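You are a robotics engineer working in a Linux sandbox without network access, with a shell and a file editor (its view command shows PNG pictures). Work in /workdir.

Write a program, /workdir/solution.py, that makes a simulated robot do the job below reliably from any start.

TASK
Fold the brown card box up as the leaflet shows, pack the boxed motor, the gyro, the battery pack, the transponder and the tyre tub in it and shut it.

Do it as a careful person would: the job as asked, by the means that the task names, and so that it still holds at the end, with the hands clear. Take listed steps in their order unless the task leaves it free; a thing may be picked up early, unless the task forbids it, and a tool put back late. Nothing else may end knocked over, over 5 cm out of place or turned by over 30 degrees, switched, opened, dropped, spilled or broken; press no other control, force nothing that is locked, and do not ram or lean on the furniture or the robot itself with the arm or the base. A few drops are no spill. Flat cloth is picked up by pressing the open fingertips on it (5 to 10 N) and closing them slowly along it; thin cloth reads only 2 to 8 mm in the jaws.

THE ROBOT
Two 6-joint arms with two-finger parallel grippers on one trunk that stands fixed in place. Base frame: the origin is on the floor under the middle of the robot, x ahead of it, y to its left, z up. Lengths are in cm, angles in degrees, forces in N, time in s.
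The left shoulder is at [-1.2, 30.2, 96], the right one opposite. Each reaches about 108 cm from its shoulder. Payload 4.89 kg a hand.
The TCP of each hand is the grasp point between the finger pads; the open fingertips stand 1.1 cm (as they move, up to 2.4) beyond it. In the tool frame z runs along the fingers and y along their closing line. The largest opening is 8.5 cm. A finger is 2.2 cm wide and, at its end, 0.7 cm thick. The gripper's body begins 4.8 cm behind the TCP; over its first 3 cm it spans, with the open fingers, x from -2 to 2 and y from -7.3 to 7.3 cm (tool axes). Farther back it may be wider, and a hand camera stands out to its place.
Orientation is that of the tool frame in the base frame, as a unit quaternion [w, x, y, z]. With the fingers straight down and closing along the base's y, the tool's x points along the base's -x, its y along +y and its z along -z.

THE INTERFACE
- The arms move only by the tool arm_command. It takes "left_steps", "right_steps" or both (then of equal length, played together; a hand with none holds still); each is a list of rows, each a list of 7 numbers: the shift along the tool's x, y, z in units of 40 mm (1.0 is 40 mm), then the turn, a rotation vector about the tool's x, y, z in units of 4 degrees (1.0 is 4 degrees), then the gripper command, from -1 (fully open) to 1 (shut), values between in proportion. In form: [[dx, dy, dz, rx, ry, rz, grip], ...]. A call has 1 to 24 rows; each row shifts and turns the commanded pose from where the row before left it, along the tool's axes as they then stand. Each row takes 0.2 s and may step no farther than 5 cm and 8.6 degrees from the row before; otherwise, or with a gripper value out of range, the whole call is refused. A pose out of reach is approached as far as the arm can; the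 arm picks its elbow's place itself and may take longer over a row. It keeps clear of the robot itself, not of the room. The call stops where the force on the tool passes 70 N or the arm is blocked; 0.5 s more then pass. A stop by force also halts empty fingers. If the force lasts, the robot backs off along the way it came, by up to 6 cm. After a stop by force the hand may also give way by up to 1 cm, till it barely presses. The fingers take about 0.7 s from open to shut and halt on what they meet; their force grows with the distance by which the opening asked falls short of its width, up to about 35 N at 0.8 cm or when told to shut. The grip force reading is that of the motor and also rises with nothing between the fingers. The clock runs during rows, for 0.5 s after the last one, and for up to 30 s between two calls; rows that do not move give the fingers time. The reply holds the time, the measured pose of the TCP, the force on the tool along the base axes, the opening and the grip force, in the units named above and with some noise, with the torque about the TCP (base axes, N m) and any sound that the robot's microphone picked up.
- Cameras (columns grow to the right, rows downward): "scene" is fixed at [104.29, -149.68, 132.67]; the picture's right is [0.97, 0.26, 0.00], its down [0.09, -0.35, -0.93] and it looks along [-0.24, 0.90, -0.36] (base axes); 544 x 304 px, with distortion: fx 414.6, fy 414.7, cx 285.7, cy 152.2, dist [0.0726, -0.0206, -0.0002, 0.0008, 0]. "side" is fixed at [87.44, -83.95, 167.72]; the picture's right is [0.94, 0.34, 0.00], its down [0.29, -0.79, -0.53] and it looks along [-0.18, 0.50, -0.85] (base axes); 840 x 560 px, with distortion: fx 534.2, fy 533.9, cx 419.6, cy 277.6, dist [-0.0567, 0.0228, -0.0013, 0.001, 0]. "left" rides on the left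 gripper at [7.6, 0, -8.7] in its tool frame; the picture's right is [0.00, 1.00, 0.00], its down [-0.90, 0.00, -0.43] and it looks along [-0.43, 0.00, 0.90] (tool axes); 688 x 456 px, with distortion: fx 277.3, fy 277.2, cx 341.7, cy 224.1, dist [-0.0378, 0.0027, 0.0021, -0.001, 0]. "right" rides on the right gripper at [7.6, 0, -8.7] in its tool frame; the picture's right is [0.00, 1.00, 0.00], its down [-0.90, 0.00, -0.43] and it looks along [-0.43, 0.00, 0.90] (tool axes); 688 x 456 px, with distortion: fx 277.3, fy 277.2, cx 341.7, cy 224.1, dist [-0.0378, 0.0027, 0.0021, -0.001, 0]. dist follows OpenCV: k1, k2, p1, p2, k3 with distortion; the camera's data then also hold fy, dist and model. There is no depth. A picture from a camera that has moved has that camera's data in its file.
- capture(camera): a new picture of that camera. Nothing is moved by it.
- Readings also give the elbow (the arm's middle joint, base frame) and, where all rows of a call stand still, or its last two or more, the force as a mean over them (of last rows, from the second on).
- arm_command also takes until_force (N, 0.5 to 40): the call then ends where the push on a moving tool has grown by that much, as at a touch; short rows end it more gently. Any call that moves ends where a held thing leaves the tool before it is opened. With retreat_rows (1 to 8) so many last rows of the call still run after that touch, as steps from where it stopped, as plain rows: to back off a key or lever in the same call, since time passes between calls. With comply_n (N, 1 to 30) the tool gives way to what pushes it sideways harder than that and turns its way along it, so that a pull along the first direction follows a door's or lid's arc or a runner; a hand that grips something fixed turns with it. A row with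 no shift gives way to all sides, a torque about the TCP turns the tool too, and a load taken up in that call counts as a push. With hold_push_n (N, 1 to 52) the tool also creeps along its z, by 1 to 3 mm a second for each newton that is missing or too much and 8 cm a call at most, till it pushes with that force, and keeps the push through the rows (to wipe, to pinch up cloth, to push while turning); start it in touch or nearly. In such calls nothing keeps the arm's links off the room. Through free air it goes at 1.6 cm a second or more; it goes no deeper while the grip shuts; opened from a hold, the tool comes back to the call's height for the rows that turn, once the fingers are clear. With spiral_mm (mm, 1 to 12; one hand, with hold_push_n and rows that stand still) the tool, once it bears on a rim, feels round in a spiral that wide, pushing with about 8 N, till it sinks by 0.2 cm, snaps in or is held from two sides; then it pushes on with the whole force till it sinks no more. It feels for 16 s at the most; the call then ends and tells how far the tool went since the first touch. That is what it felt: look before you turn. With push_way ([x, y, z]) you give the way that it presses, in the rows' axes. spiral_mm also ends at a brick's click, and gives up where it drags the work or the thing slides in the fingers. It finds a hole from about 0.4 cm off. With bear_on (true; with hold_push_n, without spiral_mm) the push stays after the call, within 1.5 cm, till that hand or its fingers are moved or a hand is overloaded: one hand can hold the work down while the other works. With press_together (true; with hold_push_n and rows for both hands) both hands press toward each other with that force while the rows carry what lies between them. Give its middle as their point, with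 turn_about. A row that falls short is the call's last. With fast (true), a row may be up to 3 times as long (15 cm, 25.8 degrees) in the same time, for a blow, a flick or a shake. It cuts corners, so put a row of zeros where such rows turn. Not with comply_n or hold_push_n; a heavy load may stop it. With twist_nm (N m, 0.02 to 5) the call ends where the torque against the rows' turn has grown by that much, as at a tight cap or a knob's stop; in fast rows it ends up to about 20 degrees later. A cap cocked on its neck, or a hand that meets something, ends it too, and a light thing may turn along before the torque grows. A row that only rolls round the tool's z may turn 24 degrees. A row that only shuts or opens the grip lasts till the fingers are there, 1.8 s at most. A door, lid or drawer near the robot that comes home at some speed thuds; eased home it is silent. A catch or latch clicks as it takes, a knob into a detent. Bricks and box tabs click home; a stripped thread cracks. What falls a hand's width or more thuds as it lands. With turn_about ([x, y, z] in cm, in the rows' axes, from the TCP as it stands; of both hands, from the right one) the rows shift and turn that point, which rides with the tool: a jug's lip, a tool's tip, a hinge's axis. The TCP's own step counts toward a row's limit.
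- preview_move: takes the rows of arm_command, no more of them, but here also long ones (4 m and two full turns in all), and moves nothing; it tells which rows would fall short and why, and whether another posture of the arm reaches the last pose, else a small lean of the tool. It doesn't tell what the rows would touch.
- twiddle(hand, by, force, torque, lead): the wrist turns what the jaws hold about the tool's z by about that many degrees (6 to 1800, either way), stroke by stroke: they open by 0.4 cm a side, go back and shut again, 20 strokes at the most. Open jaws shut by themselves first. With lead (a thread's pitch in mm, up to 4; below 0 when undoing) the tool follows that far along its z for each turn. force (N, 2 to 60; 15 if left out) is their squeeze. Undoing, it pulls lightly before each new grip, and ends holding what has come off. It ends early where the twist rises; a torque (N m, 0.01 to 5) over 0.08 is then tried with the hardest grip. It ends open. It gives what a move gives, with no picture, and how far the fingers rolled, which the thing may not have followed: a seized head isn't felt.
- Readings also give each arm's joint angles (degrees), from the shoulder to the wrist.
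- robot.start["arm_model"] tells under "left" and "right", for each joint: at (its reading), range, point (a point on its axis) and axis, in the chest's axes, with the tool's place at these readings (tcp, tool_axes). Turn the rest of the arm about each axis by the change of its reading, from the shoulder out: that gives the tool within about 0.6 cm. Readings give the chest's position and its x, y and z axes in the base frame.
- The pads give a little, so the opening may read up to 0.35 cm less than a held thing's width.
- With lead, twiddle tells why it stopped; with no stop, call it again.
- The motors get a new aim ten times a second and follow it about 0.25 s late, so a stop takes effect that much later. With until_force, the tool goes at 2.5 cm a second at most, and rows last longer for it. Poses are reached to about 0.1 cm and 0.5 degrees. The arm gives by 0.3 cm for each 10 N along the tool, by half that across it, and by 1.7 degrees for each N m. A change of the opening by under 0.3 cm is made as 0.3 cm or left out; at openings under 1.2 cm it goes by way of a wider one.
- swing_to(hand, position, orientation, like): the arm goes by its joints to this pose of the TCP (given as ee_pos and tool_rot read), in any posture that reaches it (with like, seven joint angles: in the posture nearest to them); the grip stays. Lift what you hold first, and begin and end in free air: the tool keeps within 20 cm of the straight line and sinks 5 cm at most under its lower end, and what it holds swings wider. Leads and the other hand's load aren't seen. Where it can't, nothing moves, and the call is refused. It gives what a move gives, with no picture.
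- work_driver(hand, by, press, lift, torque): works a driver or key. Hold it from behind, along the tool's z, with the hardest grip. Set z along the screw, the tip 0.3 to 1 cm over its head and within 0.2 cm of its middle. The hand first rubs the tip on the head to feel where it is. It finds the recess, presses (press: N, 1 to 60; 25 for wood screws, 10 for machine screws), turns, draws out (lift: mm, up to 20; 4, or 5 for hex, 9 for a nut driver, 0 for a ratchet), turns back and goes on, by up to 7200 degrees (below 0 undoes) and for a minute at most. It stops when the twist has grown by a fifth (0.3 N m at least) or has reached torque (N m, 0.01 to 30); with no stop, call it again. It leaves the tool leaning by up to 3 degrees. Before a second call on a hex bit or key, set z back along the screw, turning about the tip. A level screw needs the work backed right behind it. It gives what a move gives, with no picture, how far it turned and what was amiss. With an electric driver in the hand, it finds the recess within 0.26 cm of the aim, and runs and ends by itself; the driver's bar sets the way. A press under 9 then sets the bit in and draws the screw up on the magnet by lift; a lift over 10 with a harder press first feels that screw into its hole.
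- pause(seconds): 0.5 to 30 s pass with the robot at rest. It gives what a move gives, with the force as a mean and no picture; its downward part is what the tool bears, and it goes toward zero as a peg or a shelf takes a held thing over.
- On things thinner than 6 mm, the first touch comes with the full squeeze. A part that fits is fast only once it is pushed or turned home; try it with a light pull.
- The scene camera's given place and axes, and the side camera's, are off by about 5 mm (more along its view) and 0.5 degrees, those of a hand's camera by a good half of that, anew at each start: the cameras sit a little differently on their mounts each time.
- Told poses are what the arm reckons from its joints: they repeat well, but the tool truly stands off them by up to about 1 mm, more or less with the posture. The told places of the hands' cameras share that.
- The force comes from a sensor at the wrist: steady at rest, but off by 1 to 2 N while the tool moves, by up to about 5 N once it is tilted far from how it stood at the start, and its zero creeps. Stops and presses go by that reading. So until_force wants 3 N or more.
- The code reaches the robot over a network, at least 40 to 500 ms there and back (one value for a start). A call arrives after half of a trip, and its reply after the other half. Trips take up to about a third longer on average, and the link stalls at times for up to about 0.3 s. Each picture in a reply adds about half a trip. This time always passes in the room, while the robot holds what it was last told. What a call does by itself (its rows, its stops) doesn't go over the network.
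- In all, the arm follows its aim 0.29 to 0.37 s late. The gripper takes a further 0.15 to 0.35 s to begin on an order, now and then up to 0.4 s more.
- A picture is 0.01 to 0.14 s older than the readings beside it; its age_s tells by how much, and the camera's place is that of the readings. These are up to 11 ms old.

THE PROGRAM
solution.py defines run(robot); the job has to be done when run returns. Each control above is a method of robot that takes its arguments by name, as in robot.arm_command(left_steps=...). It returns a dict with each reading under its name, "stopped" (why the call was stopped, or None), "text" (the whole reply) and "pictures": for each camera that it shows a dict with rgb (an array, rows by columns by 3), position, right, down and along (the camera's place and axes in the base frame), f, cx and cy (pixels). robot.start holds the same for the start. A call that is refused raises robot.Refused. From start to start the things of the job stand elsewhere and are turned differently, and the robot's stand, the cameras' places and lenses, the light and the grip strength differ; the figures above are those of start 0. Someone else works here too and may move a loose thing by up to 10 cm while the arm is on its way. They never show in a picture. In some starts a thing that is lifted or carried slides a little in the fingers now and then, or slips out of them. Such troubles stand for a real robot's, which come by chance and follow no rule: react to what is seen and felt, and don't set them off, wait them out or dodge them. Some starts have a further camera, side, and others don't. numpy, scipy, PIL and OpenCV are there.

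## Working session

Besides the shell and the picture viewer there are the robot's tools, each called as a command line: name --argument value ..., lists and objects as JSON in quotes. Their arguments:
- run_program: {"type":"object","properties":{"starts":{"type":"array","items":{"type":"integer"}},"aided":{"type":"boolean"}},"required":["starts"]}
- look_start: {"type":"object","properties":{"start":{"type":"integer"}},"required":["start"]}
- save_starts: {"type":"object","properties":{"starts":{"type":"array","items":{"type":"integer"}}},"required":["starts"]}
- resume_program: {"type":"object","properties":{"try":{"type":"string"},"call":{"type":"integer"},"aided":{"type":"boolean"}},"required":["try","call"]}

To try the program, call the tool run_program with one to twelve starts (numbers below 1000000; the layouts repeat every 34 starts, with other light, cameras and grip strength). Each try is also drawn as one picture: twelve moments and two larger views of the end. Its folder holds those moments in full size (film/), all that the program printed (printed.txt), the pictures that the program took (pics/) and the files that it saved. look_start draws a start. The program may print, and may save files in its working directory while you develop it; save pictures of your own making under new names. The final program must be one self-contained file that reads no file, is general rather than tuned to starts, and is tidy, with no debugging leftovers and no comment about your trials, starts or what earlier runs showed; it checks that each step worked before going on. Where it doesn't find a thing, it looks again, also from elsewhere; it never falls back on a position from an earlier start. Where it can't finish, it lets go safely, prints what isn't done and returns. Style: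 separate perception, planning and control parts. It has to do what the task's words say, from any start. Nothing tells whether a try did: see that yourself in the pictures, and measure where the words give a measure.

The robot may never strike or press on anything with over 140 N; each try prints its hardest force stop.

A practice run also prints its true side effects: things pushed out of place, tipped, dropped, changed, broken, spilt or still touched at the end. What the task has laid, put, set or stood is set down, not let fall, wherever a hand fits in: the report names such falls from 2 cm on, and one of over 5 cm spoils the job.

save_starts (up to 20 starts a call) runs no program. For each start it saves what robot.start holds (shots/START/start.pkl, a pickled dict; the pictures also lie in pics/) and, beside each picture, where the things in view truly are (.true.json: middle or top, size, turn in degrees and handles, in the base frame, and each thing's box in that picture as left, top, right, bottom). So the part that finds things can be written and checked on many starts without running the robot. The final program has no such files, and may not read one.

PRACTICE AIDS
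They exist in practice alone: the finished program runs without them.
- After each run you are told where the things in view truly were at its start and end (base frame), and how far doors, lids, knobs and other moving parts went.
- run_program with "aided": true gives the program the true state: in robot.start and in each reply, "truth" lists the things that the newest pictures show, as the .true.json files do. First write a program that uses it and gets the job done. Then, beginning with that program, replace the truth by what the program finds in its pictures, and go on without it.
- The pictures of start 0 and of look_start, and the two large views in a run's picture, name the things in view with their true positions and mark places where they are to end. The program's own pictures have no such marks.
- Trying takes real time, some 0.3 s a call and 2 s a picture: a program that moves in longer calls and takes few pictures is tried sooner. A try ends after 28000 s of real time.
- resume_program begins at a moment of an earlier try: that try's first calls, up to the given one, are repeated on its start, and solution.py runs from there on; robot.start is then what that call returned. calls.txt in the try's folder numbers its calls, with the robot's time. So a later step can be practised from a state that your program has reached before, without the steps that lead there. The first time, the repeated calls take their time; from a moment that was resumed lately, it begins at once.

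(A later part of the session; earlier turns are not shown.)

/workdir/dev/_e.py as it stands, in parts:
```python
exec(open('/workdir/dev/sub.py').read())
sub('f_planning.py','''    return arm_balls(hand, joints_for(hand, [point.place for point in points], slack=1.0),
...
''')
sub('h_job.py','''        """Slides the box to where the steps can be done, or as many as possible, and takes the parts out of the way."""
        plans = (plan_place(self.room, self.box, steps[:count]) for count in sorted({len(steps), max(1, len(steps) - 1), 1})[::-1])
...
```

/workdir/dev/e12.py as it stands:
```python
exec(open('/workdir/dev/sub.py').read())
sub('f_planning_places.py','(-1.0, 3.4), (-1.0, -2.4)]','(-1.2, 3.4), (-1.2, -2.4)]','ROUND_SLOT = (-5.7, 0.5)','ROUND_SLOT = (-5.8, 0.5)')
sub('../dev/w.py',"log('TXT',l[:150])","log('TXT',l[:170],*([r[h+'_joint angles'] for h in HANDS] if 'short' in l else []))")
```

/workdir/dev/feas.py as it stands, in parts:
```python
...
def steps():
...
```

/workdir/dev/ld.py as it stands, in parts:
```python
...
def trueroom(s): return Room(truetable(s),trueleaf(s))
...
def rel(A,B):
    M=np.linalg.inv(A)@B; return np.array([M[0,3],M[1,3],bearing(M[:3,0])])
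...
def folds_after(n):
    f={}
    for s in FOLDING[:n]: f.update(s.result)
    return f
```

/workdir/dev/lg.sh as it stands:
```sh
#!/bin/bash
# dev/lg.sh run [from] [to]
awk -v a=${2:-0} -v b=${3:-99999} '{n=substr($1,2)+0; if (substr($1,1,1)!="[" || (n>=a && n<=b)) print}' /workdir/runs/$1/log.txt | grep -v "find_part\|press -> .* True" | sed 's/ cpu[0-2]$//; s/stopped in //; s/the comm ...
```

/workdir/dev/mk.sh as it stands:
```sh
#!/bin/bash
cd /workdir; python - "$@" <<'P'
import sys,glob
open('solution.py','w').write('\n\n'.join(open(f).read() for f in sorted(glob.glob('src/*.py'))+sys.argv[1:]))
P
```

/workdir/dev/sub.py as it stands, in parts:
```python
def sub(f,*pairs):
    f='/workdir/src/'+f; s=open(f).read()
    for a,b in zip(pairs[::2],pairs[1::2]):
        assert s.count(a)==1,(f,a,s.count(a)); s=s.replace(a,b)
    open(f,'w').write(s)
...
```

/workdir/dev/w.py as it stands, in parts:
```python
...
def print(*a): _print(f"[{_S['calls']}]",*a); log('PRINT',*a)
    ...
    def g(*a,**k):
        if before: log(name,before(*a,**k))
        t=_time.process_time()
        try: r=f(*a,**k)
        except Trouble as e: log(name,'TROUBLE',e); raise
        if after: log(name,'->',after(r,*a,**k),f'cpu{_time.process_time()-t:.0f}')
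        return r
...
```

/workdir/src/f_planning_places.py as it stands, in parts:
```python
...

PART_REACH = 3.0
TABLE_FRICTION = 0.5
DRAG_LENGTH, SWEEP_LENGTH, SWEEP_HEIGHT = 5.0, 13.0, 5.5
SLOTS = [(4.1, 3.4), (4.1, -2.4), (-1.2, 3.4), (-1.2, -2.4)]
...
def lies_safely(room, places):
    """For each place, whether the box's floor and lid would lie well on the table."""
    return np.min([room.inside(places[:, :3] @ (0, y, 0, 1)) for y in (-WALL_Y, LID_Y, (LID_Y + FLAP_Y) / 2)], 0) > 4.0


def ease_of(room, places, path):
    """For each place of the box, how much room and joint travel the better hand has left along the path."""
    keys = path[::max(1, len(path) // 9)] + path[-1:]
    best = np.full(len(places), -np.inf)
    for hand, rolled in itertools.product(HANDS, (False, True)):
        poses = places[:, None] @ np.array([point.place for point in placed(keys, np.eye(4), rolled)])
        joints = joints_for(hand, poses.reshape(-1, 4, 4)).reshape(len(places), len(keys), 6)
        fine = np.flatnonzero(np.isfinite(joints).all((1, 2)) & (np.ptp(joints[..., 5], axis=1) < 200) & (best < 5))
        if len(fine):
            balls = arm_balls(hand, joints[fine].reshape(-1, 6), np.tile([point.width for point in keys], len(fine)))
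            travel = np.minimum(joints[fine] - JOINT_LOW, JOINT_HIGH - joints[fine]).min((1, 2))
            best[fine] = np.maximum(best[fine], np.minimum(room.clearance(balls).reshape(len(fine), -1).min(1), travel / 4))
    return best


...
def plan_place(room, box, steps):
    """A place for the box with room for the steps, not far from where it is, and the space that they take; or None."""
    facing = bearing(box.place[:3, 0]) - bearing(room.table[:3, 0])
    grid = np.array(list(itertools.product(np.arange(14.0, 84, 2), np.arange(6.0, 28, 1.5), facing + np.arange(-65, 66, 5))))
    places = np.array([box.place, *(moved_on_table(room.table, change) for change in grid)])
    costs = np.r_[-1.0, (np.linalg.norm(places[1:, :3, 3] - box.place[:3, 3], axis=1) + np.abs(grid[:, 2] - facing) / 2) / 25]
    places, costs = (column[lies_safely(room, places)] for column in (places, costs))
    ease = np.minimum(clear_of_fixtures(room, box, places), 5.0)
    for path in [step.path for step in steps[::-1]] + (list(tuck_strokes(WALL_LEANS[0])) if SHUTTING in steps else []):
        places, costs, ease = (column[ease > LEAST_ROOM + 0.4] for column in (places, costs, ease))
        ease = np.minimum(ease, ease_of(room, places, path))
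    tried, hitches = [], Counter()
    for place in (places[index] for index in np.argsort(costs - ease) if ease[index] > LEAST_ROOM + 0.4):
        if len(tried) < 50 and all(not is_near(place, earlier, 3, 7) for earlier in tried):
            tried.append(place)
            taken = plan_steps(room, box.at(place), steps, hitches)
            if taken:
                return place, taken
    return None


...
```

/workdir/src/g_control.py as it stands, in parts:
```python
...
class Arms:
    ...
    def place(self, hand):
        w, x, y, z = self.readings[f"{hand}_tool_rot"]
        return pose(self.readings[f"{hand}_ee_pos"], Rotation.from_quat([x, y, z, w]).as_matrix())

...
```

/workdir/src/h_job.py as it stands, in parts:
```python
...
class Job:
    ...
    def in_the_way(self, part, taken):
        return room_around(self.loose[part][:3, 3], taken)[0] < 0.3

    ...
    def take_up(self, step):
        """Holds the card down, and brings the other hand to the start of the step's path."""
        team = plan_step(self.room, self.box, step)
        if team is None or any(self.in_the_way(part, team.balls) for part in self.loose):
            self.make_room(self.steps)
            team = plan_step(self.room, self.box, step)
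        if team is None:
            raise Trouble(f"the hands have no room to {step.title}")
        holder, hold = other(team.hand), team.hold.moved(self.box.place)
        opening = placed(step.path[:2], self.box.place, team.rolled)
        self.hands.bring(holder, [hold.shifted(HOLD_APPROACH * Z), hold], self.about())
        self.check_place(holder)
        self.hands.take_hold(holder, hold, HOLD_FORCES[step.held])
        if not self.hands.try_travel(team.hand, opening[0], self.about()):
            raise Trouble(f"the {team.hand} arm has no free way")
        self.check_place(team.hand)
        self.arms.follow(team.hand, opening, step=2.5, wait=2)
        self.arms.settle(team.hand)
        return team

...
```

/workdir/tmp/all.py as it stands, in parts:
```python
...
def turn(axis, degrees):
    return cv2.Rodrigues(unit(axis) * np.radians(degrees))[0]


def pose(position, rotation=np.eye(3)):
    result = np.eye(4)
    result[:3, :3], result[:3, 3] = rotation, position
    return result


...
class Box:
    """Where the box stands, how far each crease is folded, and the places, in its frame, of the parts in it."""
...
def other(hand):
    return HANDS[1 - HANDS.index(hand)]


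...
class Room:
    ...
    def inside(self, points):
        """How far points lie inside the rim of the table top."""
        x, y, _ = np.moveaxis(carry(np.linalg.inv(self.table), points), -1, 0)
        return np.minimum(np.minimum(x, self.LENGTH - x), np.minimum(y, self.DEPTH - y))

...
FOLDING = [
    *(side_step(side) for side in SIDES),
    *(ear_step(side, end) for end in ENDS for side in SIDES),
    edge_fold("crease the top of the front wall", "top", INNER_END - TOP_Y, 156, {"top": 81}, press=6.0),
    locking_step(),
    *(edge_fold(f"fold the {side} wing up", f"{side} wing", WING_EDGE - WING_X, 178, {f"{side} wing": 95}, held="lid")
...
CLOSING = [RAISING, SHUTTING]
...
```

```bash
cd /workdir; cp solution.py dev/solution_106_aided.py; dev/mk.sh; cp solution.py dev/solution_106.py; for s in 610 612 618 619; do echo == $s; W=250 dev/lg.sh 106_start$s | grep "TROUBLE\|meet_edge\|take_up\|plan_place\|feel_level\|lift_edge\|fold_state\|check_fold ->" | sed -n '/left wing/,/right wing up/p' | sed 's/truth.*left lid wing: \([-0-9]*\).*/T \1/' | awk '!s[$0]++' | cut -c1-130; done
```

```text
== 610
[269 783s] take_up ======== fold the left wing up
[281 815s] take_up -> right rolled False hold [ 5.29 16.    2.95] lean 32
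[285 822s] feel_level -> -0.371
[287 825s] meet_edge -> z1.03 out 0.62 F 10.3 3.2 over -0.2
[291 833s] feel_level -> 0.0371
[294 838s] meet_edge -> z1.45 out 0.15 F 12.3 4.8 over -0.2
[296 844s] lift_edge -> felt [-0.29 -0.  ] False
[306 881s] fold_state -> {left wing: 4} n1 truth {left back ear: 93, left side: 90, right back ear: 94, wall top: 84, left front e
[310 896s] fold_state -> {left wing: 2} n2 truth {right back ear: 94, right side: 89, wall top: 84, right front ear: 90, inner wal
[310 896s] fold_state -> {left wing: 0} n2 truth {right back ear: 94, right side: 89, wall top: 84, right front ear: 90, inner wal
[310 896s] check_fold TROUBLE the card has not stayed as it should on trying to fold the left wing up
[314 903s] take_up ======== fold the left wing up
[324 931s] take_up -> left rolled True hold [ 4.   14.71  2.95] lean 32
[327 936s] feel_level -> -0.009
[330 941s] meet_edge -> z1.47 out 0.58 F 10.8 1.6 over -0.4
[334 949s] feel_level -> 0.0134
[338 956s] meet_edge -> z1.50 out -0.11 F 11.0 3.5 over -0.4
[340 962s] lift_edge -> felt [0.12 0.  ] True
[350 1001s] fold_state -> {left wing: 96} n1 T 96
[350 1001s] check_fold -> boxerr [-0.1   0.33] -0.0
[350 1001s] take_up ======== fold the right wing up
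== 612
[289 778s] take_up ======== fold the left wing up
[302 810s] take_up -> left rolled True hold [ 4.   14.71  2.95] lean 32
[306 817s] feel_level -> None
[310 823s] meet_edge -> z1.23 out -0.02 F 7.8 -1.8 over 0.0
[314 830s] feel_level -> 0.1959
[317 835s] feel_level -> 0.1621
[321 843s] meet_edge -> z1.38 out 0.02 F 8.9 -0.6 over 0.0
[323 849s] lift_edge -> felt [-0.06 -0.  ] False
[333 884s] fold_state -> {left wing: 24} n1 truth {right back ear: 95, left back ear: 93, right side: 89, wall top: 84, left side:
[333 884s] fold_state -> {left wing: 0} n1 truth {right back ear: 95, left back ear: 93, right side: 89, wall top: 84, left side: 
[336 891s] fold_state -> {left wing: 0} n2 truth {left side: 90, left back ear: 93, left front ear: 90, wall top: 84, right back e
[336 891s] check_fold TROUBLE the card has not stayed as it should on trying to fold the left wing up
[340 901s] take_up ======== fold the left wing up
[352 936s] take_up -> left rolled True hold [ 4.   14.71  2.95] lean 32
[356 942s] feel_level -> None
[360 948s] meet_edge -> z1.26 out -0.00 F 9.2 -0.8 over 0.0
[364 955s] feel_level -> 0.1921
[367 960s] feel_level -> -0.027
[370 965s] meet_edge -> z1.45 out -0.31 F 9.1 4.1 over 0.0
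[372 971s] lift_edge -> felt [0.3 0. ] False
[382 1007s] fold_state -> {left wing: 0} n1 truth {right back ear: 95, left back ear: 92, right side: 89, wall top: 84, left side:
[385 1015s] fold_state -> {left wing: 0} n2 truth {left side: 90, left back ear: 92, left front ear: 90, wall top: 84, right back 
[385 1015s] check_fold TROUBLE the card has not stayed as it should on trying to fold the left wing up
[389 1023s] take_up ======== fold the left wing up
[399 1056s] take_up -> left rolled True hold [ 4.   14.71  2.95] lean 32
[403 1062s] feel_level -> None
[406 1067s] meet_edge -> z1.23 out 0.23 F 8.7 -0.8 over -0.2
[410 1074s] feel_level -> 0.1209
[413 1079s] feel_level -> -0.002
[417 1086s] meet_edge -> z1.50 out -0.26 F 9.9 2.1 over -0.2
[419 1092s] lift_edge -> felt [ 0.35 -0.  ] False
[429 1128s] fold_state -> {left wing: 96} n1 T 96
[429 1128s] check_fold -> boxerr [ 0.11 -0.13] -0.2
[429 1128s] take_up ======== fold the right wing up
== 618
[274 733s] take_up ======== fold the left wing up
[286 763s] take_up -> right rolled False hold [ 5.29 16.    2.95] lean 32
[290 769s] feel_level -> None
[294 776s] meet_edge -> z1.18 out -0.22 F 8.5 -0.4 over 0.5
[298 784s] feel_level -> 0.2309
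[302 791s] meet_edge -> z1.17 out -0.22 F 8.6 -0.1 over 0.5
[304 797s] lift_edge -> felt [ 0.12 -0.  ] False
[314 833s] fold_state -> {left wing: 40} n1 truth {left back ear: 94, left side: 90, right back ear: 94, wall top: 83, left front 
[314 833s] fold_state -> {left wing: 4} n1 truth {left back ear: 94, left side: 90, right back ear: 94, wall top: 83, left front e
[317 843s] fold_state -> {left wing: 0} n2 truth {right back ear: 94, right side: 89, left back ear: 94, wall top: 83, right front
[317 843s] check_fold TROUBLE the card has not stayed as it should on trying to fold the left wing up
[321 850s] take_up ======== fold the left wing up
[332 876s] take_up -> right rolled False hold [ 5.29 16.    2.95] lean 32
[336 883s] feel_level -> None
[339 888s] meet_edge -> z1.16 out 0.15 F 8.6 -0.7 over 0.2
[343 895s] feel_level -> 0.2284
[348 904s] meet_edge -> z1.53 out -0.13 F 9.0 0.1 over 0.2
[350 910s] lift_edge -> felt [-0.03  0.  ] False
[360 945s] fold_state -> {left wing: 0} n1 T 3
[363 955s] fold_state -> {left wing: 4} n2 truth {right back ear: 94, right side: 89, left back ear: 94, wall top: 84, right front
[363 955s] fold_state -> {left wing: 2} n2 truth {right back ear: 94, right side: 89, left back ear: 94, wall top: 84, right front
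[363 955s] check_fold TROUBLE the card has not stayed as it should on trying to fold the left wing up
[367 962s] take_up ======== fold the left wing up
[376 988s] take_up -> right rolled False hold [ 5.29 16.    2.95] lean 32
[380 994s] feel_level -> None
[383 999s] meet_edge -> z1.19 out 0.21 F 10.7 0.3 over 0.0
[387 1007s] feel_level -> 0.2209
[391 1014s] meet_edge -> z1.42 out 0.19 F 8.2 -0.1 over 0.0
[393 1020s] lift_edge -> felt [-0.3  0. ] False
[403 1056s] fold_state -> {left wing: 96} n1 T 95
[403 1056s] check_fold -> boxerr [-0.34 -0.05] -0.3
[403 1056s] take_up ======== fold the right wing up
== 619
[299 840s] take_up ======== fold the left wing up
[311 870s] take_up -> right rolled False hold [ 5.29 16.    2.95] lean 32
[315 876s] feel_level -> None
[318 882s] meet_edge -> z1.18 out 0.12 F 8.6 0.4 over 0.2
[322 889s] feel_level -> 0.1446
[325 894s] feel_level -> 0.0034
[328 899s] meet_edge -> z1.43 out -0.24 F 11.4 3.9 over 0.2
[330 905s] lift_edge -> felt [ 0.13 -0.  ] False
[340 941s] fold_state -> {left wing: 32} n1 truth {left back ear: 91, left side: 90, right back ear: 94, wall top: 84, left front 
[340 941s] fold_state -> {left wing: 4} n1 truth {left back ear: 91, left side: 90, right back ear: 94, wall top: 84, left front e
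[343 952s] fold_state -> {left wing: 4} n2 truth {right back ear: 94, right side: 89, wall top: 84, right front ear: 90, inner wal
[343 952s] check_fold TROUBLE the card has not stayed as it should on trying to fold the left wing up
[347 959s] take_up ======== fold the left wing up
[358 987s] take_up -> right rolled False hold [ 5.29 16.    2.95] lean 32
[362 993s] feel_level -> None
[366 1000s] meet_edge -> z1.23 out 0.16 F 9.2 -0.3 over 0.2
[370 1007s] feel_level -> 0.0584
[372 1010s] meet_edge -> z1.52 out -0.37 F 8.6 2.5 over 0.2
[374 1016s] lift_edge -> felt [0.21 0.  ] False
[384 1052s] fold_state -> {left wing: 34} n1 truth {left back ear: 91, left side: 90, right back ear: 94, wall top: 84, left front
[384 1052s] fold_state -> {left wing: 4} n1 truth {left back ear: 91, left side: 90, right back ear: 94, wall top: 84, left front 
[387 1062s] fold_state -> {left wing: 6} n2 truth {right back ear: 94, right side: 89, left back ear: 91, wall top: 84, right fron
[387 1062s] fold_state -> {left wing: 0} n2 truth {right back ear: 94, right side: 89, left back ear: 91, wall top: 84, right fron
[387 1062s] check_fold TROUBLE the card has not stayed as it should on trying to fold the left wing up
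[391 1070s] take_up ======== fold the left wing up
[400 1096s] take_up -> right rolled False hold [ 5.29 16.    2.95] lean 32
[404 1103s] feel_level -> None
[409 1111s] meet_edge -> z1.17 out 0.27 F 8.2 -1.4 over 0.1
[413 1119s] feel_level -> 0.0034
[417 1125s] meet_edge -> z1.43 out -0.51 F 11.2 5.5 over 0.1
[419 1132s] lift_edge -> felt [0.44 0.  ] False
[429 1167s] fold_state -> {left wing: 104} n1 T 96
[429 1167s] fold_state -> {left wing: 96} n1 T 96
[429 1167s] check_fold -> boxerr [-0.04 -0.16] -0.0
[429 1167s] take_up ======== fold the right wing up
```

```bash
cd /workdir; cat > /tmp/t.py <<'E'
exec(open('/workdir/dev/sub.py').read())
sub('f_planning_places.py','''def ease_of(room, places, path):''','''def is_at_rim(room, places, step):
    """For each place, whether the edge that the step lifts lies so near the table's rim that a finger may take one for the other."""
    if not step.crease:
        return np.zeros(len(places), bool)
    return np.abs(room.inside(places[:, :3] @ (*(step.crease.origin + step.crease.length * step.crease.outward), 1))) < RIM_BERTH


def ease_of(room, places, path):''','''PART_REACH = 3.0
''','''PART_REACH = 3.0
RIM_BERTH = 1.0
''','''    places, costs = (column[lies_safely(room, places)] for column in (places, costs))
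''','''    costs += 4.0 * box.is_locked * np.any([is_at_rim(room, places, step) for step in steps], 0)
    places, costs = (column[lies_safely(room, places)] for column in (places, costs))
''')
sub('h_job.py','''        if team is None or any(self.in_the_way(part, team.balls) for part in self.loose):
''','''        is_awkward = self.box.is_locked and is_at_rim(self.room, self.box.place[None], step)[0]
        if team is None or is_awkward or any(self.in_the_way(part, team.balls) for part in self.loose):
''')
E
python3 /tmp/t.py; cat > /tmp/t.py <<'E'
exec(open('/workdir/dev/ld.py').read())
for s,(u,v,a) in ((610,(50.8,13.7,88)),(612,(48,13.5,85)),(618,(46,13.3,90)),(619,(50,13.4,92)),(608,(50.8,13.7,88))):
    room=trueroom(s); box=Box(room.table@pose((u,v,0),turn(Z,a)),folds_after(8)); steps=[*FOLDING[8:],*CLOSING]
    t=time.time(); g=plan_place(room,box,steps)
    print(s,is_at_rim(room,box.place[None],steps[0]),g and rel(room.table,g[0]),g and is_at_rim(room,g[0][None],steps[0]),time.time()-t)
E
python3 /tmp/t.py; for s in 613 615 616 617 619 618; do echo == $s; W=200 dev/lg.sh 106_start$s | grep -B7 "TROUBLE" | grep -v "fold_state\|check_place" | cut -c1-150 | grep -v "left wing" | head -40; done
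```

```text
610 [ True] [50.  10.5 88. ] [False] 10.822937726974487
612 [False] [48.  10.5 85. ] [False] 10.601538181304932
618 [ True] [46. 12. 90.] [False] 10.715718507766724
619 [ True] [50. 12. 92.] [False] 11.464378595352173
608 [ True] [50.  10.5 88. ] [False] 12.142329931259155
== 613
[304 849s] feel_level -> -0.054
[309 858s] meet_edge -> z1.45 out -0.29 F 11.8 2.9 over -19.5
[311 864s] lift_edge -> felt [-0.17 -0.  ] False
[324 915s] check_fold TROUBLE the card has not stayed as it should on trying to fold the right wing up
--
[410 1162s] STOP row 7 (right hand): the force on the tool changed by as much as was asked; {right: ([1., 0., 0.])}
[411 1164s] grip -> right 4.2 got 4.16
[414 1166s] carry_out -> gyro err [ 0.3  -0.01] -0
[417 1179s] carry_out ======== transponder right lean 0 h8.5 (13.0,18.8,56) > (46.2,8.0,11) {}
[421 1188s] grip -> right 0.0 got 0.0
[422 1191s] grip -> right 5.4 got 5.44
[423 1193s] carry_out TROUBLE the fingers did not close on the transponder
== 615
[85 221s] feel_level -> 0.0446
[90 230s] meet_edge -> z1.57 out -0.27 F 10.2 0.7 over -22.9
[92 236s] lift_edge -> felt [-0.21  0.  ] True
[104 279s] check_fold TROUBLE the card has not stayed as it should on trying to fold the right side up
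--
[368 1027s] carry_out ======== boxed motor right lean 0 h8.5 (82.6,5.2,34) > (47.1,11.7,9) {}
[372 1036s] grip -> right 0.0 got 3.0
[376 1049s] STOP row 8 (right hand): the force on the tool changed by as much as was asked; {right: ([ 0., -0.,  1.])}
[377 1051s] grip -> right 4.0 got 3.97
[380 1053s] carry_out -> boxed motor err [ 0.15 -0.04] -0
[381 1058s] carry_out ======== battery pack right lean 44 h8.5 (80.5,27.5,102) > (47.9,6.5,9) {}
[382 1058s] carry_out TROUBLE the battery pack does not lie as it seemed to
[382 1058s] PRINT Mishap: the battery pack does not lie as it seemed to.
[389 1076s] survey -> boxerr [0.03 0.07] -0.3 at (51.1,8.2,99) gyro err [ 0.27 -0.34] 3; transponder err [-0.04 -0.13] -1; tyre tub err [-0.05 -0.17] 
[390 1082s] carry_out ======== battery pack right lean 44 h8.5 (80.5,27.4,102) > (47.9,6.5,9) {}
[391 1082s] carry_out TROUBLE the battery pack does not lie as it seemed to
[391 1082s] PRINT Mishap: the battery pack does not lie as it seemed to.
[398 1100s] survey -> boxerr [0.03 0.09] -0.3 at (51.1,8.3,99) gyro err [ 0.27 -0.34] 3; transponder err [-0.04 -0.13] -1; tyre tub err [-0.05 -0.17] 
[399 1106s] carry_out ======== battery pack right lean 56 h5.0 (80.4,27.4,100) > (67.0,17.0,100) {}
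[403 1114s] grip -> right 0.0 got 2.6
[404 1116s] STOP row 7 (right hand): the held thing left the tool; {right: ([-1., -5.,  2.])}
[405 1118s] carry_out TROUBLE the part slipped out of the fingers
== 616
[448 1230s] carry_out ======== gyro left lean 30 h8.5 (84.2,16.2,31) > (41.4,13.6,28) {}
[452 1238s] grip -> left 0.0 got 3.17
[456 1252s] STOP row 9 (left hand): the force on the tool changed by as much as was asked; {left: ([0., 1., 2.])}
[457 1254s] grip -> left 4.2 got 4.24
[460 1256s] carry_out -> gyro err [ 0.1  -0.04] -0
[460 1256s] draw_near ======== battery pack (77.7,40.6,-66)
[476 1292s] draw_near TROUBLE the battery pack is not in sight
[476 1292s] PRINT Mishap: the battery pack is not in sight.
[484 1312s] survey -> boxerr [0.12 0.19] -0.5 at (38.8,13.6,119) tyre tub err [0.14 0.16] 24; battery pack err [-0.04  0.19] 2 cpu4
[485 1320s] carry_out ======== battery pack left lean 44 h8.5 (75.3,36.1,-65) > (57.0,21.0,-65) {}
[489 1328s] grip -> left 0.0 got 2.59
[492 1339s] STOP row 8 (left hand): the force on the tool changed by as much as was asked; {left: ([-1., -0.,  3.])}
[493 1341s] grip -> left 3.6 got 3.6
[497 1349s] carry_out TROUBLE the battery pack is not in sight
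== 617
[368 981s] feel_level -> 0.0196
[372 988s] meet_edge -> z1.42 out -0.04 F 9.9 3.9 over -10.8
[374 994s] lift_edge -> felt [0.   0.06] False
[386 1032s] check_fold TROUBLE the card has not stayed as it should on trying to fold the flap up
== 619
[261 728s] meet_edge -> z1.67 out 0.12 F 9.0 0.6 over -13.7
[263 734s] lift_edge -> felt [ 0.   -0.07] False
[263 734s] PRINT Mishap: the edge slipped off the finger.
[272 762s] check_fold TROUBLE the card has not stayed as it should on trying to roll the front wall over the ears
--
[325 894s] feel_level -> 0.0034
[328 899s] meet_edge -> z1.43 out -0.24 F 11.4 3.9 over 0.2
[330 905s] lift_edge -> felt [ 0.13 -0.  ] False
--
[370 1007s] feel_level -> 0.0584
[372 1010s] meet_edge -> z1.52 out -0.37 F 8.6 2.5 over 0.2
[374 1016s] lift_edge -> felt [0.21 0.  ] False
--
[503 1384s] STOP row 10 (right hand): the force on the tool changed by as much as was asked; {right: ([-1., -1.,  2.])}
[505 1387s] grip -> right 4.1 got 4.12
[508 1389s] carry_out -> gyro err [ 0.02 -0.13] 1
[509 1393s] carry_out ======== transponder right lean 0 h8.5 (21.1,31.1,54) > (53.4,17.9,-1) {}
[513 1402s] grip -> right 0.0 got 2.76
[514 1405s] STOP row 13 (right hand): the held thing left the tool; {right: ([-1., -1.,  0.])}
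[515 1409s] carry_out TROUBLE the part slipped out of the fingers
== 618
[298 784s] feel_level -> 0.2309
[302 791s] meet_edge -> z1.17 out -0.22 F 8.6 -0.1 over 0.5
[304 797s] lift_edge -> felt [ 0.12 -0.  ] False
--
[343 895s] feel_level -> 0.2284
[348 904s] meet_edge -> z1.53 out -0.13 F 9.0 0.1 over 0.2
[350 910s] lift_edge -> felt [-0.03  0.  ] False
--
[465 1214s] check_fold -> boxerr [-0.29  0.01] 0.5
[465 1214s] plan_place -> 2 steps (51.2,14.0,90) cpu9
[468 1238s] carry_out ======== boxed motor right lean 15 h8.5 (82.2,19.8,22) > (47.8,18.1,0) {}
[472 1246s] grip -> right 0.0 got 3.0
[473 1249s] STOP row 10 (right hand): the held thing left the tool; {right: ([-1., -0., -0.])}
[474 1253s] carry_out TROUBLE the part slipped out of the fingers
--
[540 1420s] grip -> right 0.0 got 5.64
[543 1431s] STOP row 10 (right hand): the force on the tool changed by as much as was asked; {right: ([-1.,  1.,  1.])}
[544 1433s] grip -> right 6.6 got 6.64
[546 1435s] carry_out -> battery pack err [-0.05 -0.1 ] 3
[549 1449s] carry_out ======== battery pack right lean 0 h8.5 (67.1,27.1,153) > (47.6,12.8,-179) {}
[553 1458s] grip -> right 0.0 got 2.6
[554 1460s] STOP row 7 (right hand): the held thing left the tool; {right: ([-0., -0., -0.])}
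[555 1464s] carry_out TROUBLE the part slipped out of the fingers
[555 1464s] PRINT Mishap: the part slipped out of the fingers.
[562 1480s] survey -> boxerr [-0.22 -0.06] 0.1 at (51.1,14.0,91) tyre tub err [-0.19 -0.26] -63; battery pack err [-0.14  0.32] 10 cpu4
[563 1484s] carry_out ======== battery pack right lean 0 h8.5 (66.9,27.1,149) > (47.3,12.5,-179) {}
[567 1492s] grip -> right 0.0 got 2.6
[568 1494s] STOP row 6 (right hand): the held thing left the tool; {right: ([-1., -0., -0.])}
[569 1498s] carry_out TROUBLE the part slipped out of the fingers
```

```bash
cd /workdir; sed -n 160,345p src/f_planning_places.py; W=200 dev/lg.sh 106_start618 520 600 | cut -c1-170
```

```text
def off_slot(part, place):
    """How far a part at this place in the box's frame is off the slots, which leave room for all."""
    if part.is_round:
        return np.linalg.norm(place[:2, 3] - ROUND_SLOT)
    return np.linalg.norm(place[:2, 3] - SLOTS, axis=1).min() + 2 * abs(place[0, 0])


def slot_places(room, box, part, leeway):
    """Places in the box for a part, within leeway of a slot, with their costs; those by the side wall go first."""
    others = box.at(np.eye(4)).load_blocks(without=part)
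    spots = [*SLOTS, ROUND_SLOT, *itertools.product(np.arange(-6.2, 6.3, 0.4), np.arange(-3.9, 5.2, 0.6))]
    choices = []
    for spot, angle in itertools.product(spots, (90,) if part.is_round else (90, 0)):
        place = pose((*spot, CARD), turn(Z, angle))
        free = min(stowage_room(part, place) + 0.4, block_clearance((carry(place, part.waist)[None], 0.0), others)[0])
        if off_slot(part, place) < leeway and free > 0.6 and room.inside(carry(box.place, place[:3, 3])) > 0.5:
            choices.append((off_slot(part, place) - 4 * min(free, 1.0) + 1.5 * (spot[0] < 1.5), place))
    picked = []
    for cost, place in sorted(choices, key=lambda choice: choice[0]):
        if len(picked) < 14 and not any(is_near(place, earlier, 1.5, 45) for _, earlier in picked):
            picked.append((cost, place))
    return [(cost, box.place @ place @ pose(np.zeros(3), turn(Z, angle)))
            for cost, place in picked for angle in range(0, 360, 30 if part.is_round else 180)]


def grasp_on(part, angle, lean, depth=np.inf):
    """The fingers close along angle, and reach no farther than depth beyond the part's near end."""
    closing, ahead = heading(angle), np.copysign(1, lean) * heading(angle + 90)
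    half_length = part.size[0 if abs(sin(angle)) > 0.7 else 1] / 2
    reach, lean = min(0.8 * abs(sin(lean)), depth - half_length), abs(lean)
    sides = part.waist[part.waist @ ahead < reach + 2.6] @ closing
    tip = reach * ahead + (sides.min() + sides.max()) / 2 * closing + (0.75 + 0.8 * sin(lean)) * Z
    return fingertip_at(tip, ahead * sin(lean) - Z * cos(lean), closing, np.ptp(sides))


def grasps_on(part, rough=False):
    """The ways to hold a part, in its frame, with their costs; rough ones reach farther, but may turn it."""
    angles = range(0, 360, 30 if part.is_round else 90)
    grasps = [(abs(lean) / 30, grasp_on(part, angle, lean)) for angle in angles for lean in (0, 15, -15, 30, -30, 44, -44, 56, -56)]
    for angle, twist, lean, depth in itertools.product(angles, (0, 12, -12, 24, -24), (44, -44, 56, -56), (2.0, 1.3)):
        if rough and not (part.is_round and (twist or depth < 2)):
            grasps.append((5 - depth + abs(twist) / 12 + abs(lean) / 30, grasp_on(part, angle + twist, lean, depth)))
    return [(cost + (grasp.width > part.size[1] + 1), grasp) for cost, grasp in grasps]


@dataclass
class Transfer:
    """A hand's grasp on a part, in the part's frame, and how it takes the part from start to goal."""
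    part: Part
    hand: str
    grasp: Waypoint
    spare: float
    start: np.ndarray
    goal: np.ndarray
    height: float = 0.0

    def approach(self):
        around = self.grasp.moved(self.start).opened(self.grasp.width + self.spare)
        return [around.drawn_back(4.0).shifted(5 * Z), around.drawn_back(1.0).shifted(2.5 * Z), around]

    def carriage(self):
        ends = [self.grasp.moved(place) for place in (self.start, self.goal)]
        return [ends[0], *(end.shifted(self.height * Z) for end in ends), ends[1]]

    def retreat(self):
        loose = self.grasp.moved(self.goal).opened(self.grasp.width + 0.9)
        return [loose, loose.shifted(HOLD_APPROACH * Z)]


def plan_transfers(room, part, start, goals, blocks, rough=False):
    """Yields ways to take the part from start to one of the goals, which come with costs; the cheapest first."""
    def passes_over(transfer):
        corners = carry(np.linalg.inv(transfer.grasp.place), part.corners)
        high = np.array([carry(point.place, corners) for point in refined(transfer.carriage()[1:3], 1.0, 12)])
        return block_clearance((high, 0.0), blocks + room.fixtures()).min() > 1.8

    choices = []
    for hand, (cost, grasp) in itertools.product(HANDS, grasps_on(part, rough) if goals else []):
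        takes = (Transfer(part, hand, grasp, spare, start, start) for spare in (2.6, 1.4))
        take = next((take for take in takes if is_clear(room, hand, take.approach(), blocks)), None)
        if take:
            ends = joints_for(hand, [goal @ grasp.place for _, goal in goals])
            choices += [(cost - take.spare / 2 + more + gap(start, goal)[1] / 300, replace(take, goal=goal))
                        for (more, goal), end in zip(goals, ends) if np.isfinite(end).all()]
    for _, transfer in sorted(choices, key=lambda choice: choice[0])[:1500]:
        if is_clear(room, transfer.hand, transfer.retreat(), blocks):
            lifts = filter(passes_over, (replace(transfer, height=height) for height in (5.0, 8.5, 13.0, 18.0)))
            yield from itertools.islice((lift for lift in lifts if is_clear(room, lift.hand, lift.carriage(), blocks)), 1)


def corrected(room, transfer, seen, blocks):
    """The transfer made to begin where the part is seen, as nearly as the arm can follow; or None."""
    starts = (seen, pose(seen[:3, 3], transfer.start[:3, :3]), transfer.start)
    for start in starts if is_near(seen, transfer.start, 2.0, 20.0) else ():
        change = replace(transfer, start=start)
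        if is_near(start, seen, 0.5, 9.0) and is_clear(room, change.hand, change.approach() + change.carriage(), blocks, 0.4):
            return change
    return None


def plan_fetchings(room, part, start, stops, goals, blocks):
    """Yields ways to take the part to one of the stops, from which it can then be taken on to one of the goals."""
    leads_on = {}
    for transfer in plan_transfers(room, part, start, stops if goals else [], blocks, rough=True):
        stop = transfer.goal[:3, 3 if part.is_round else slice(4)].tobytes()
        if stop not in leads_on:
            leads_on[stop] = next(plan_transfers(room, part, transfer.goal, goals, blocks), None)
        if leads_on[stop]:
            yield transfer


def homeward(room, place):
    """The bearing from a place to the front half of the table's middle."""
    return bearing(carry(room.table, (Room.LENGTH / 2, 10, 0)) - place[:3, 3])


def can_take(room, part, place):
    """Whether a hand could get its fingers round the part, if it lay alone."""
    takes = (Transfer(part, hand, grasp, 1.4, place, place) for _, grasp in grasps_on(part, rough=True) for hand in HANDS)
    return any(is_clear(room, take.hand, take.approach(), []) for take in takes)


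def touches_on(room, hand, point):
    """The poses in which the hand best presses on a far point with the edge of its shut fingers, with their costs."""
    ways = bearing(SHOULDER[hand] - point) + np.arange(-92, 93, 4)
    touches = [standing_on(point - (FINGER_THICKNESS if roll % 180 else PAD_HALF_WIDTH) * cos(lean) * heading(way), lean, way, roll)
               for lean, way, roll in itertools.product(range(32, 69, 6), ways, range(0, 360, 90))]
    joints = joints_for(hand, [touch.place for touch in touches], slack=0.5)
    fine = np.flatnonzero(np.isfinite(joints[:, 0]))
    rooms = room.clearance(arm_balls(hand, joints[fine], 0.0)) if len(fine) else []
    choices = [(-min(least, 2.0) - min(joints[index, 2], 20) / 15, touches[index]) for index, least in zip(fine, rooms) if least > 0]
    return sorted(choices, key=lambda choice: choice[0])[:6]


def plan_drag(room, part, start, blocks, most_tipping=np.inf):
    """A hand and the path on which its fingertips press on the part and draw it nearer, or None.

    The part tips if the push of the fingers meets the table outside its foot; tipping is by how much it does.
    """
    half, ways, choices = np.array(part.size[:2]) / 2, [], []
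    for aside in range(-90, 91, 15):
        way = heading(homeward(room, start) + aside)
        end = shifted(start, DRAG_LENGTH * way)
        if block_clearance((carry(end, part.waist)[None], 0.0), blocks + room.fixtures())[0] > 1.0:
            ways.append((-1.5 * (can_take(room, part, end) + cos(aside)), way))
    for hand, side in itertools.product(HANDS, itertools.product((-1, 0, 1), repeat=2)):
        spot = (half - 0.7) * side / (np.hypot(*side) if part.is_round and any(side) else 1)
        touches = touches_on(room, hand, carry(start, (*spot, part.size[2])))
        for (cost, touch), (more, way) in itertools.product(touches, ways):
            tipping = np.max(np.abs(spot + TABLE_FRICTION * part.size[2] * (way @ start[:3, :2])) - half)
            if tipping < most_tipping:
                choices.append((cost + more + 3 * max(tipping, -0.7), hand, touch, DRAG_LENGTH * way))
    for _, hand, touch, way in sorted(choices, key=lambda choice: choice[0]):
        path = [touch.drawn_back(3.0).shifted(4 * Z), touch.shifted(Z), touch, touch.shifted(way), touch.shifted(way + 4 * Z)]
        if is_clear(room, hand, path, blocks, slack=0.5):
            return hand, path
    return None


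def is_in_reach(room, part, place):
    """Whether a hand could take the part or draw it nearer without tipping it, if it lay alone."""
    return can_take(room, part, place) or bool(plan_drag(room, part, place, [], most_tipping=-0.4))


def plan_sweeping(room, box, start, blocks):
    """How a hand lifts the empty box, tilts it, sweeps a far part nearer with one wing and sets it back; or None."""
    raised, shares = shifted(box.place, SWEEP_HEIGHT * Z), np.linspace(0, 1, 9)
    for aside, sign, roll, pitch, detour in itertools.product(
            sorted(range(-70, 71, 5), key=abs), SIDES.values(), (35, 45, 55), (16, 12, 8), (6, 12, 18)):
        push = heading(homeward(room, start) + aside)
        tilt = frame(Z, np.cross(Z, sign * push)) @ turn(Y, sign * roll) @ turn(X, -pitch)
        behind = pose(start[:3, 3] - (PART_REACH + 2.5) * push + 0.8 * Z - tilt @ (sign * WING_X, WING_MIDDLE + 1.5, 0), tilt)
        swept = shifted(behind, SWEEP_LENGTH * turn(Z, -np.clip(aside, -20, 20)) @ push)
        flight = np.array([*(shifted(blend(raised, shifted(behind, SWEEP_HEIGHT * Z), share),
                                     -detour * sin(180 * share) * room.table[:3, 1]) for share in shares),
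                           behind, blend(behind, swept, 0.5), swept])
        card = card_balls(box, flight)
        if clear_of_fixtures(room, box, flight).min() > 1.8 and block_clearance(card, blocks).min() > -1.0:
            slide = plan_slide(room, box, [box.place, *flight, *flight[-2::-1], box.place])
            if slide and slide.room > 1.5:
                return replace(slide, balls=joined(slide.balls, card))
    return None
[533 1397s] draw_near -> True (78.0,38.6,151) battery pack err [-0.11 -0.35] 4 cpu6
[536 1412s] carry_out ======== battery pack right lean 56 h8.5 (78.0,38.6,151) > (67.0,27.0,151) {}
[540 1420s] grip -> right 0.0 got 5.64
[543 1431s] STOP row 10 (right hand): the force on the tool changed by as much as was asked; {right: ([-1.,  1.,  1.])}
[544 1433s] grip -> right 6.6 got 6.64
[546 1435s] carry_out -> battery pack err [-0.05 -0.1 ] 3
[549 1449s] carry_out ======== battery pack right lean 0 h8.5 (67.1,27.1,153) > (47.6,12.8,-179) {}
[553 1458s] grip -> right 0.0 got 2.6
[554 1460s] STOP row 7 (right hand): the held thing left the tool; {right: ([-0., -0., -0.])}
[555 1464s] carry_out TROUBLE the part slipped out of the fingers
[555 1464s] PRINT Mishap: the part slipped out of the fingers.
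[562 1480s] survey -> boxerr [-0.22 -0.06] 0.1 at (51.1,14.0,91) tyre tub err [-0.19 -0.26] -63; battery pack err [-0.14  0.32] 10 cpu4
[563 1484s] carry_out ======== battery pack right lean 0 h8.5 (66.9,27.1,149) > (47.3,12.5,-179) {}
[567 1492s] grip -> right 0.0 got 2.6
[568 1494s] STOP row 6 (right hand): the held thing left the tool; {right: ([-1., -0., -0.])}
[569 1498s] carry_out TROUBLE the part slipped out of the fingers
[569 1498s] PRINT Mishap: the part slipped out of the fingers.
[576 1514s] survey -> boxerr [-0.24 -0.05] 0.1 at (51.1,14.0,91) tyre tub err [-0.19 -0.26] -63; battery pack err [0.26 0.2 ] -0 cpu5
[577 1518s] carry_out ======== battery pack right lean 0 h8.5 (66.6,27.4,154) > (47.3,12.5,-179) {}
[581 1527s] grip -> right 0.0 got 2.6
[584 1538s] STOP row 9 (right hand): the force on the tool changed by as much as was asked; {right: ([-0., -0.,  1.])}
[585 1540s] grip -> right 3.6 got 3.6
[586 1542s] check_place -> right boxerr [-0.24 -0.05] 0.1
[587 1542s] carry_out -> battery pack err [ 0.04 -0.22] 0
[588 1548s] carry_out ======== tyre tub right lean 0 h8.5 (6.8,5.2,140) > (50.7,8.2,151) {}
[592 1556s] grip -> right 0.0 got 4.36
[596 1570s] STOP row 6 (right hand): the force on the tool changed by as much as was asked; {right: ([-0., -0.,  1.])}
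[597 1572s] grip -> right 5.4 got 5.4
[599 1574s] check_place -> right boxerr [-0.24 -0.05] 0.1
[600 1574s] carry_out -> tyre tub err [-0.14  0.01] -63
[600 1574s] take_up ======== raise the lid
```

```bash
cd /workdir; ls; ls dev; wc -l src/*; cat dev/mk.sh
```

```text
dev
log.txt
pics
runs
shots
solution.py
src
start0
tmp
_e.py
_res.py
_t.py
a.py
b.py
both.sh
dbg.py
dbg11.py
dbg28.py
e1.py
e10.py
e11.py
e12.py
e13.py
e14.py
e15.py
e16.py
e17.py
e2.py
e20.py
e21.py
e22.py
e23.py
e3.py
e4.py
e5.py
e6.py
e7.py
e8.py
e9.py
edges.py
ef.py
fake.py
far.py
far2.py
feas.py
hook.txt
hs.py
jj.py
layouts.py
ld.py
lg.sh
mk.sh
p1.py
p2.py
pc.py
pd.py
pe.py
pf.py
pq.py
pqr.py
res.py
rs.sh
scan.py
sh.py
solution_086.py
solution_106.py
solution_106_aided.py
src_087
sub.py
sw.py
sw2.py
sw3.py
sw4.py
tl.py
vis.py
w.py
xlib.py
   118 src/a_geometry.py
   177 src/b_box.py
   225 src/c_arm.py
   475 src/d_perception.py
   289 src/e_strokes.py
   276 src/f_planning.py
   343 src/f_planning_places.py
   385 src/g_control.py
   367 src/h_job.py
  2655 total
#!/bin/bash
cd /workdir; python - "$@" <<'P'
import sys,glob
open('solution.py','w').write('\n\n'.join(open(f).read() for f in sorted(glob.glob('src/*.py'))+sys.argv[1:]))
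P
```

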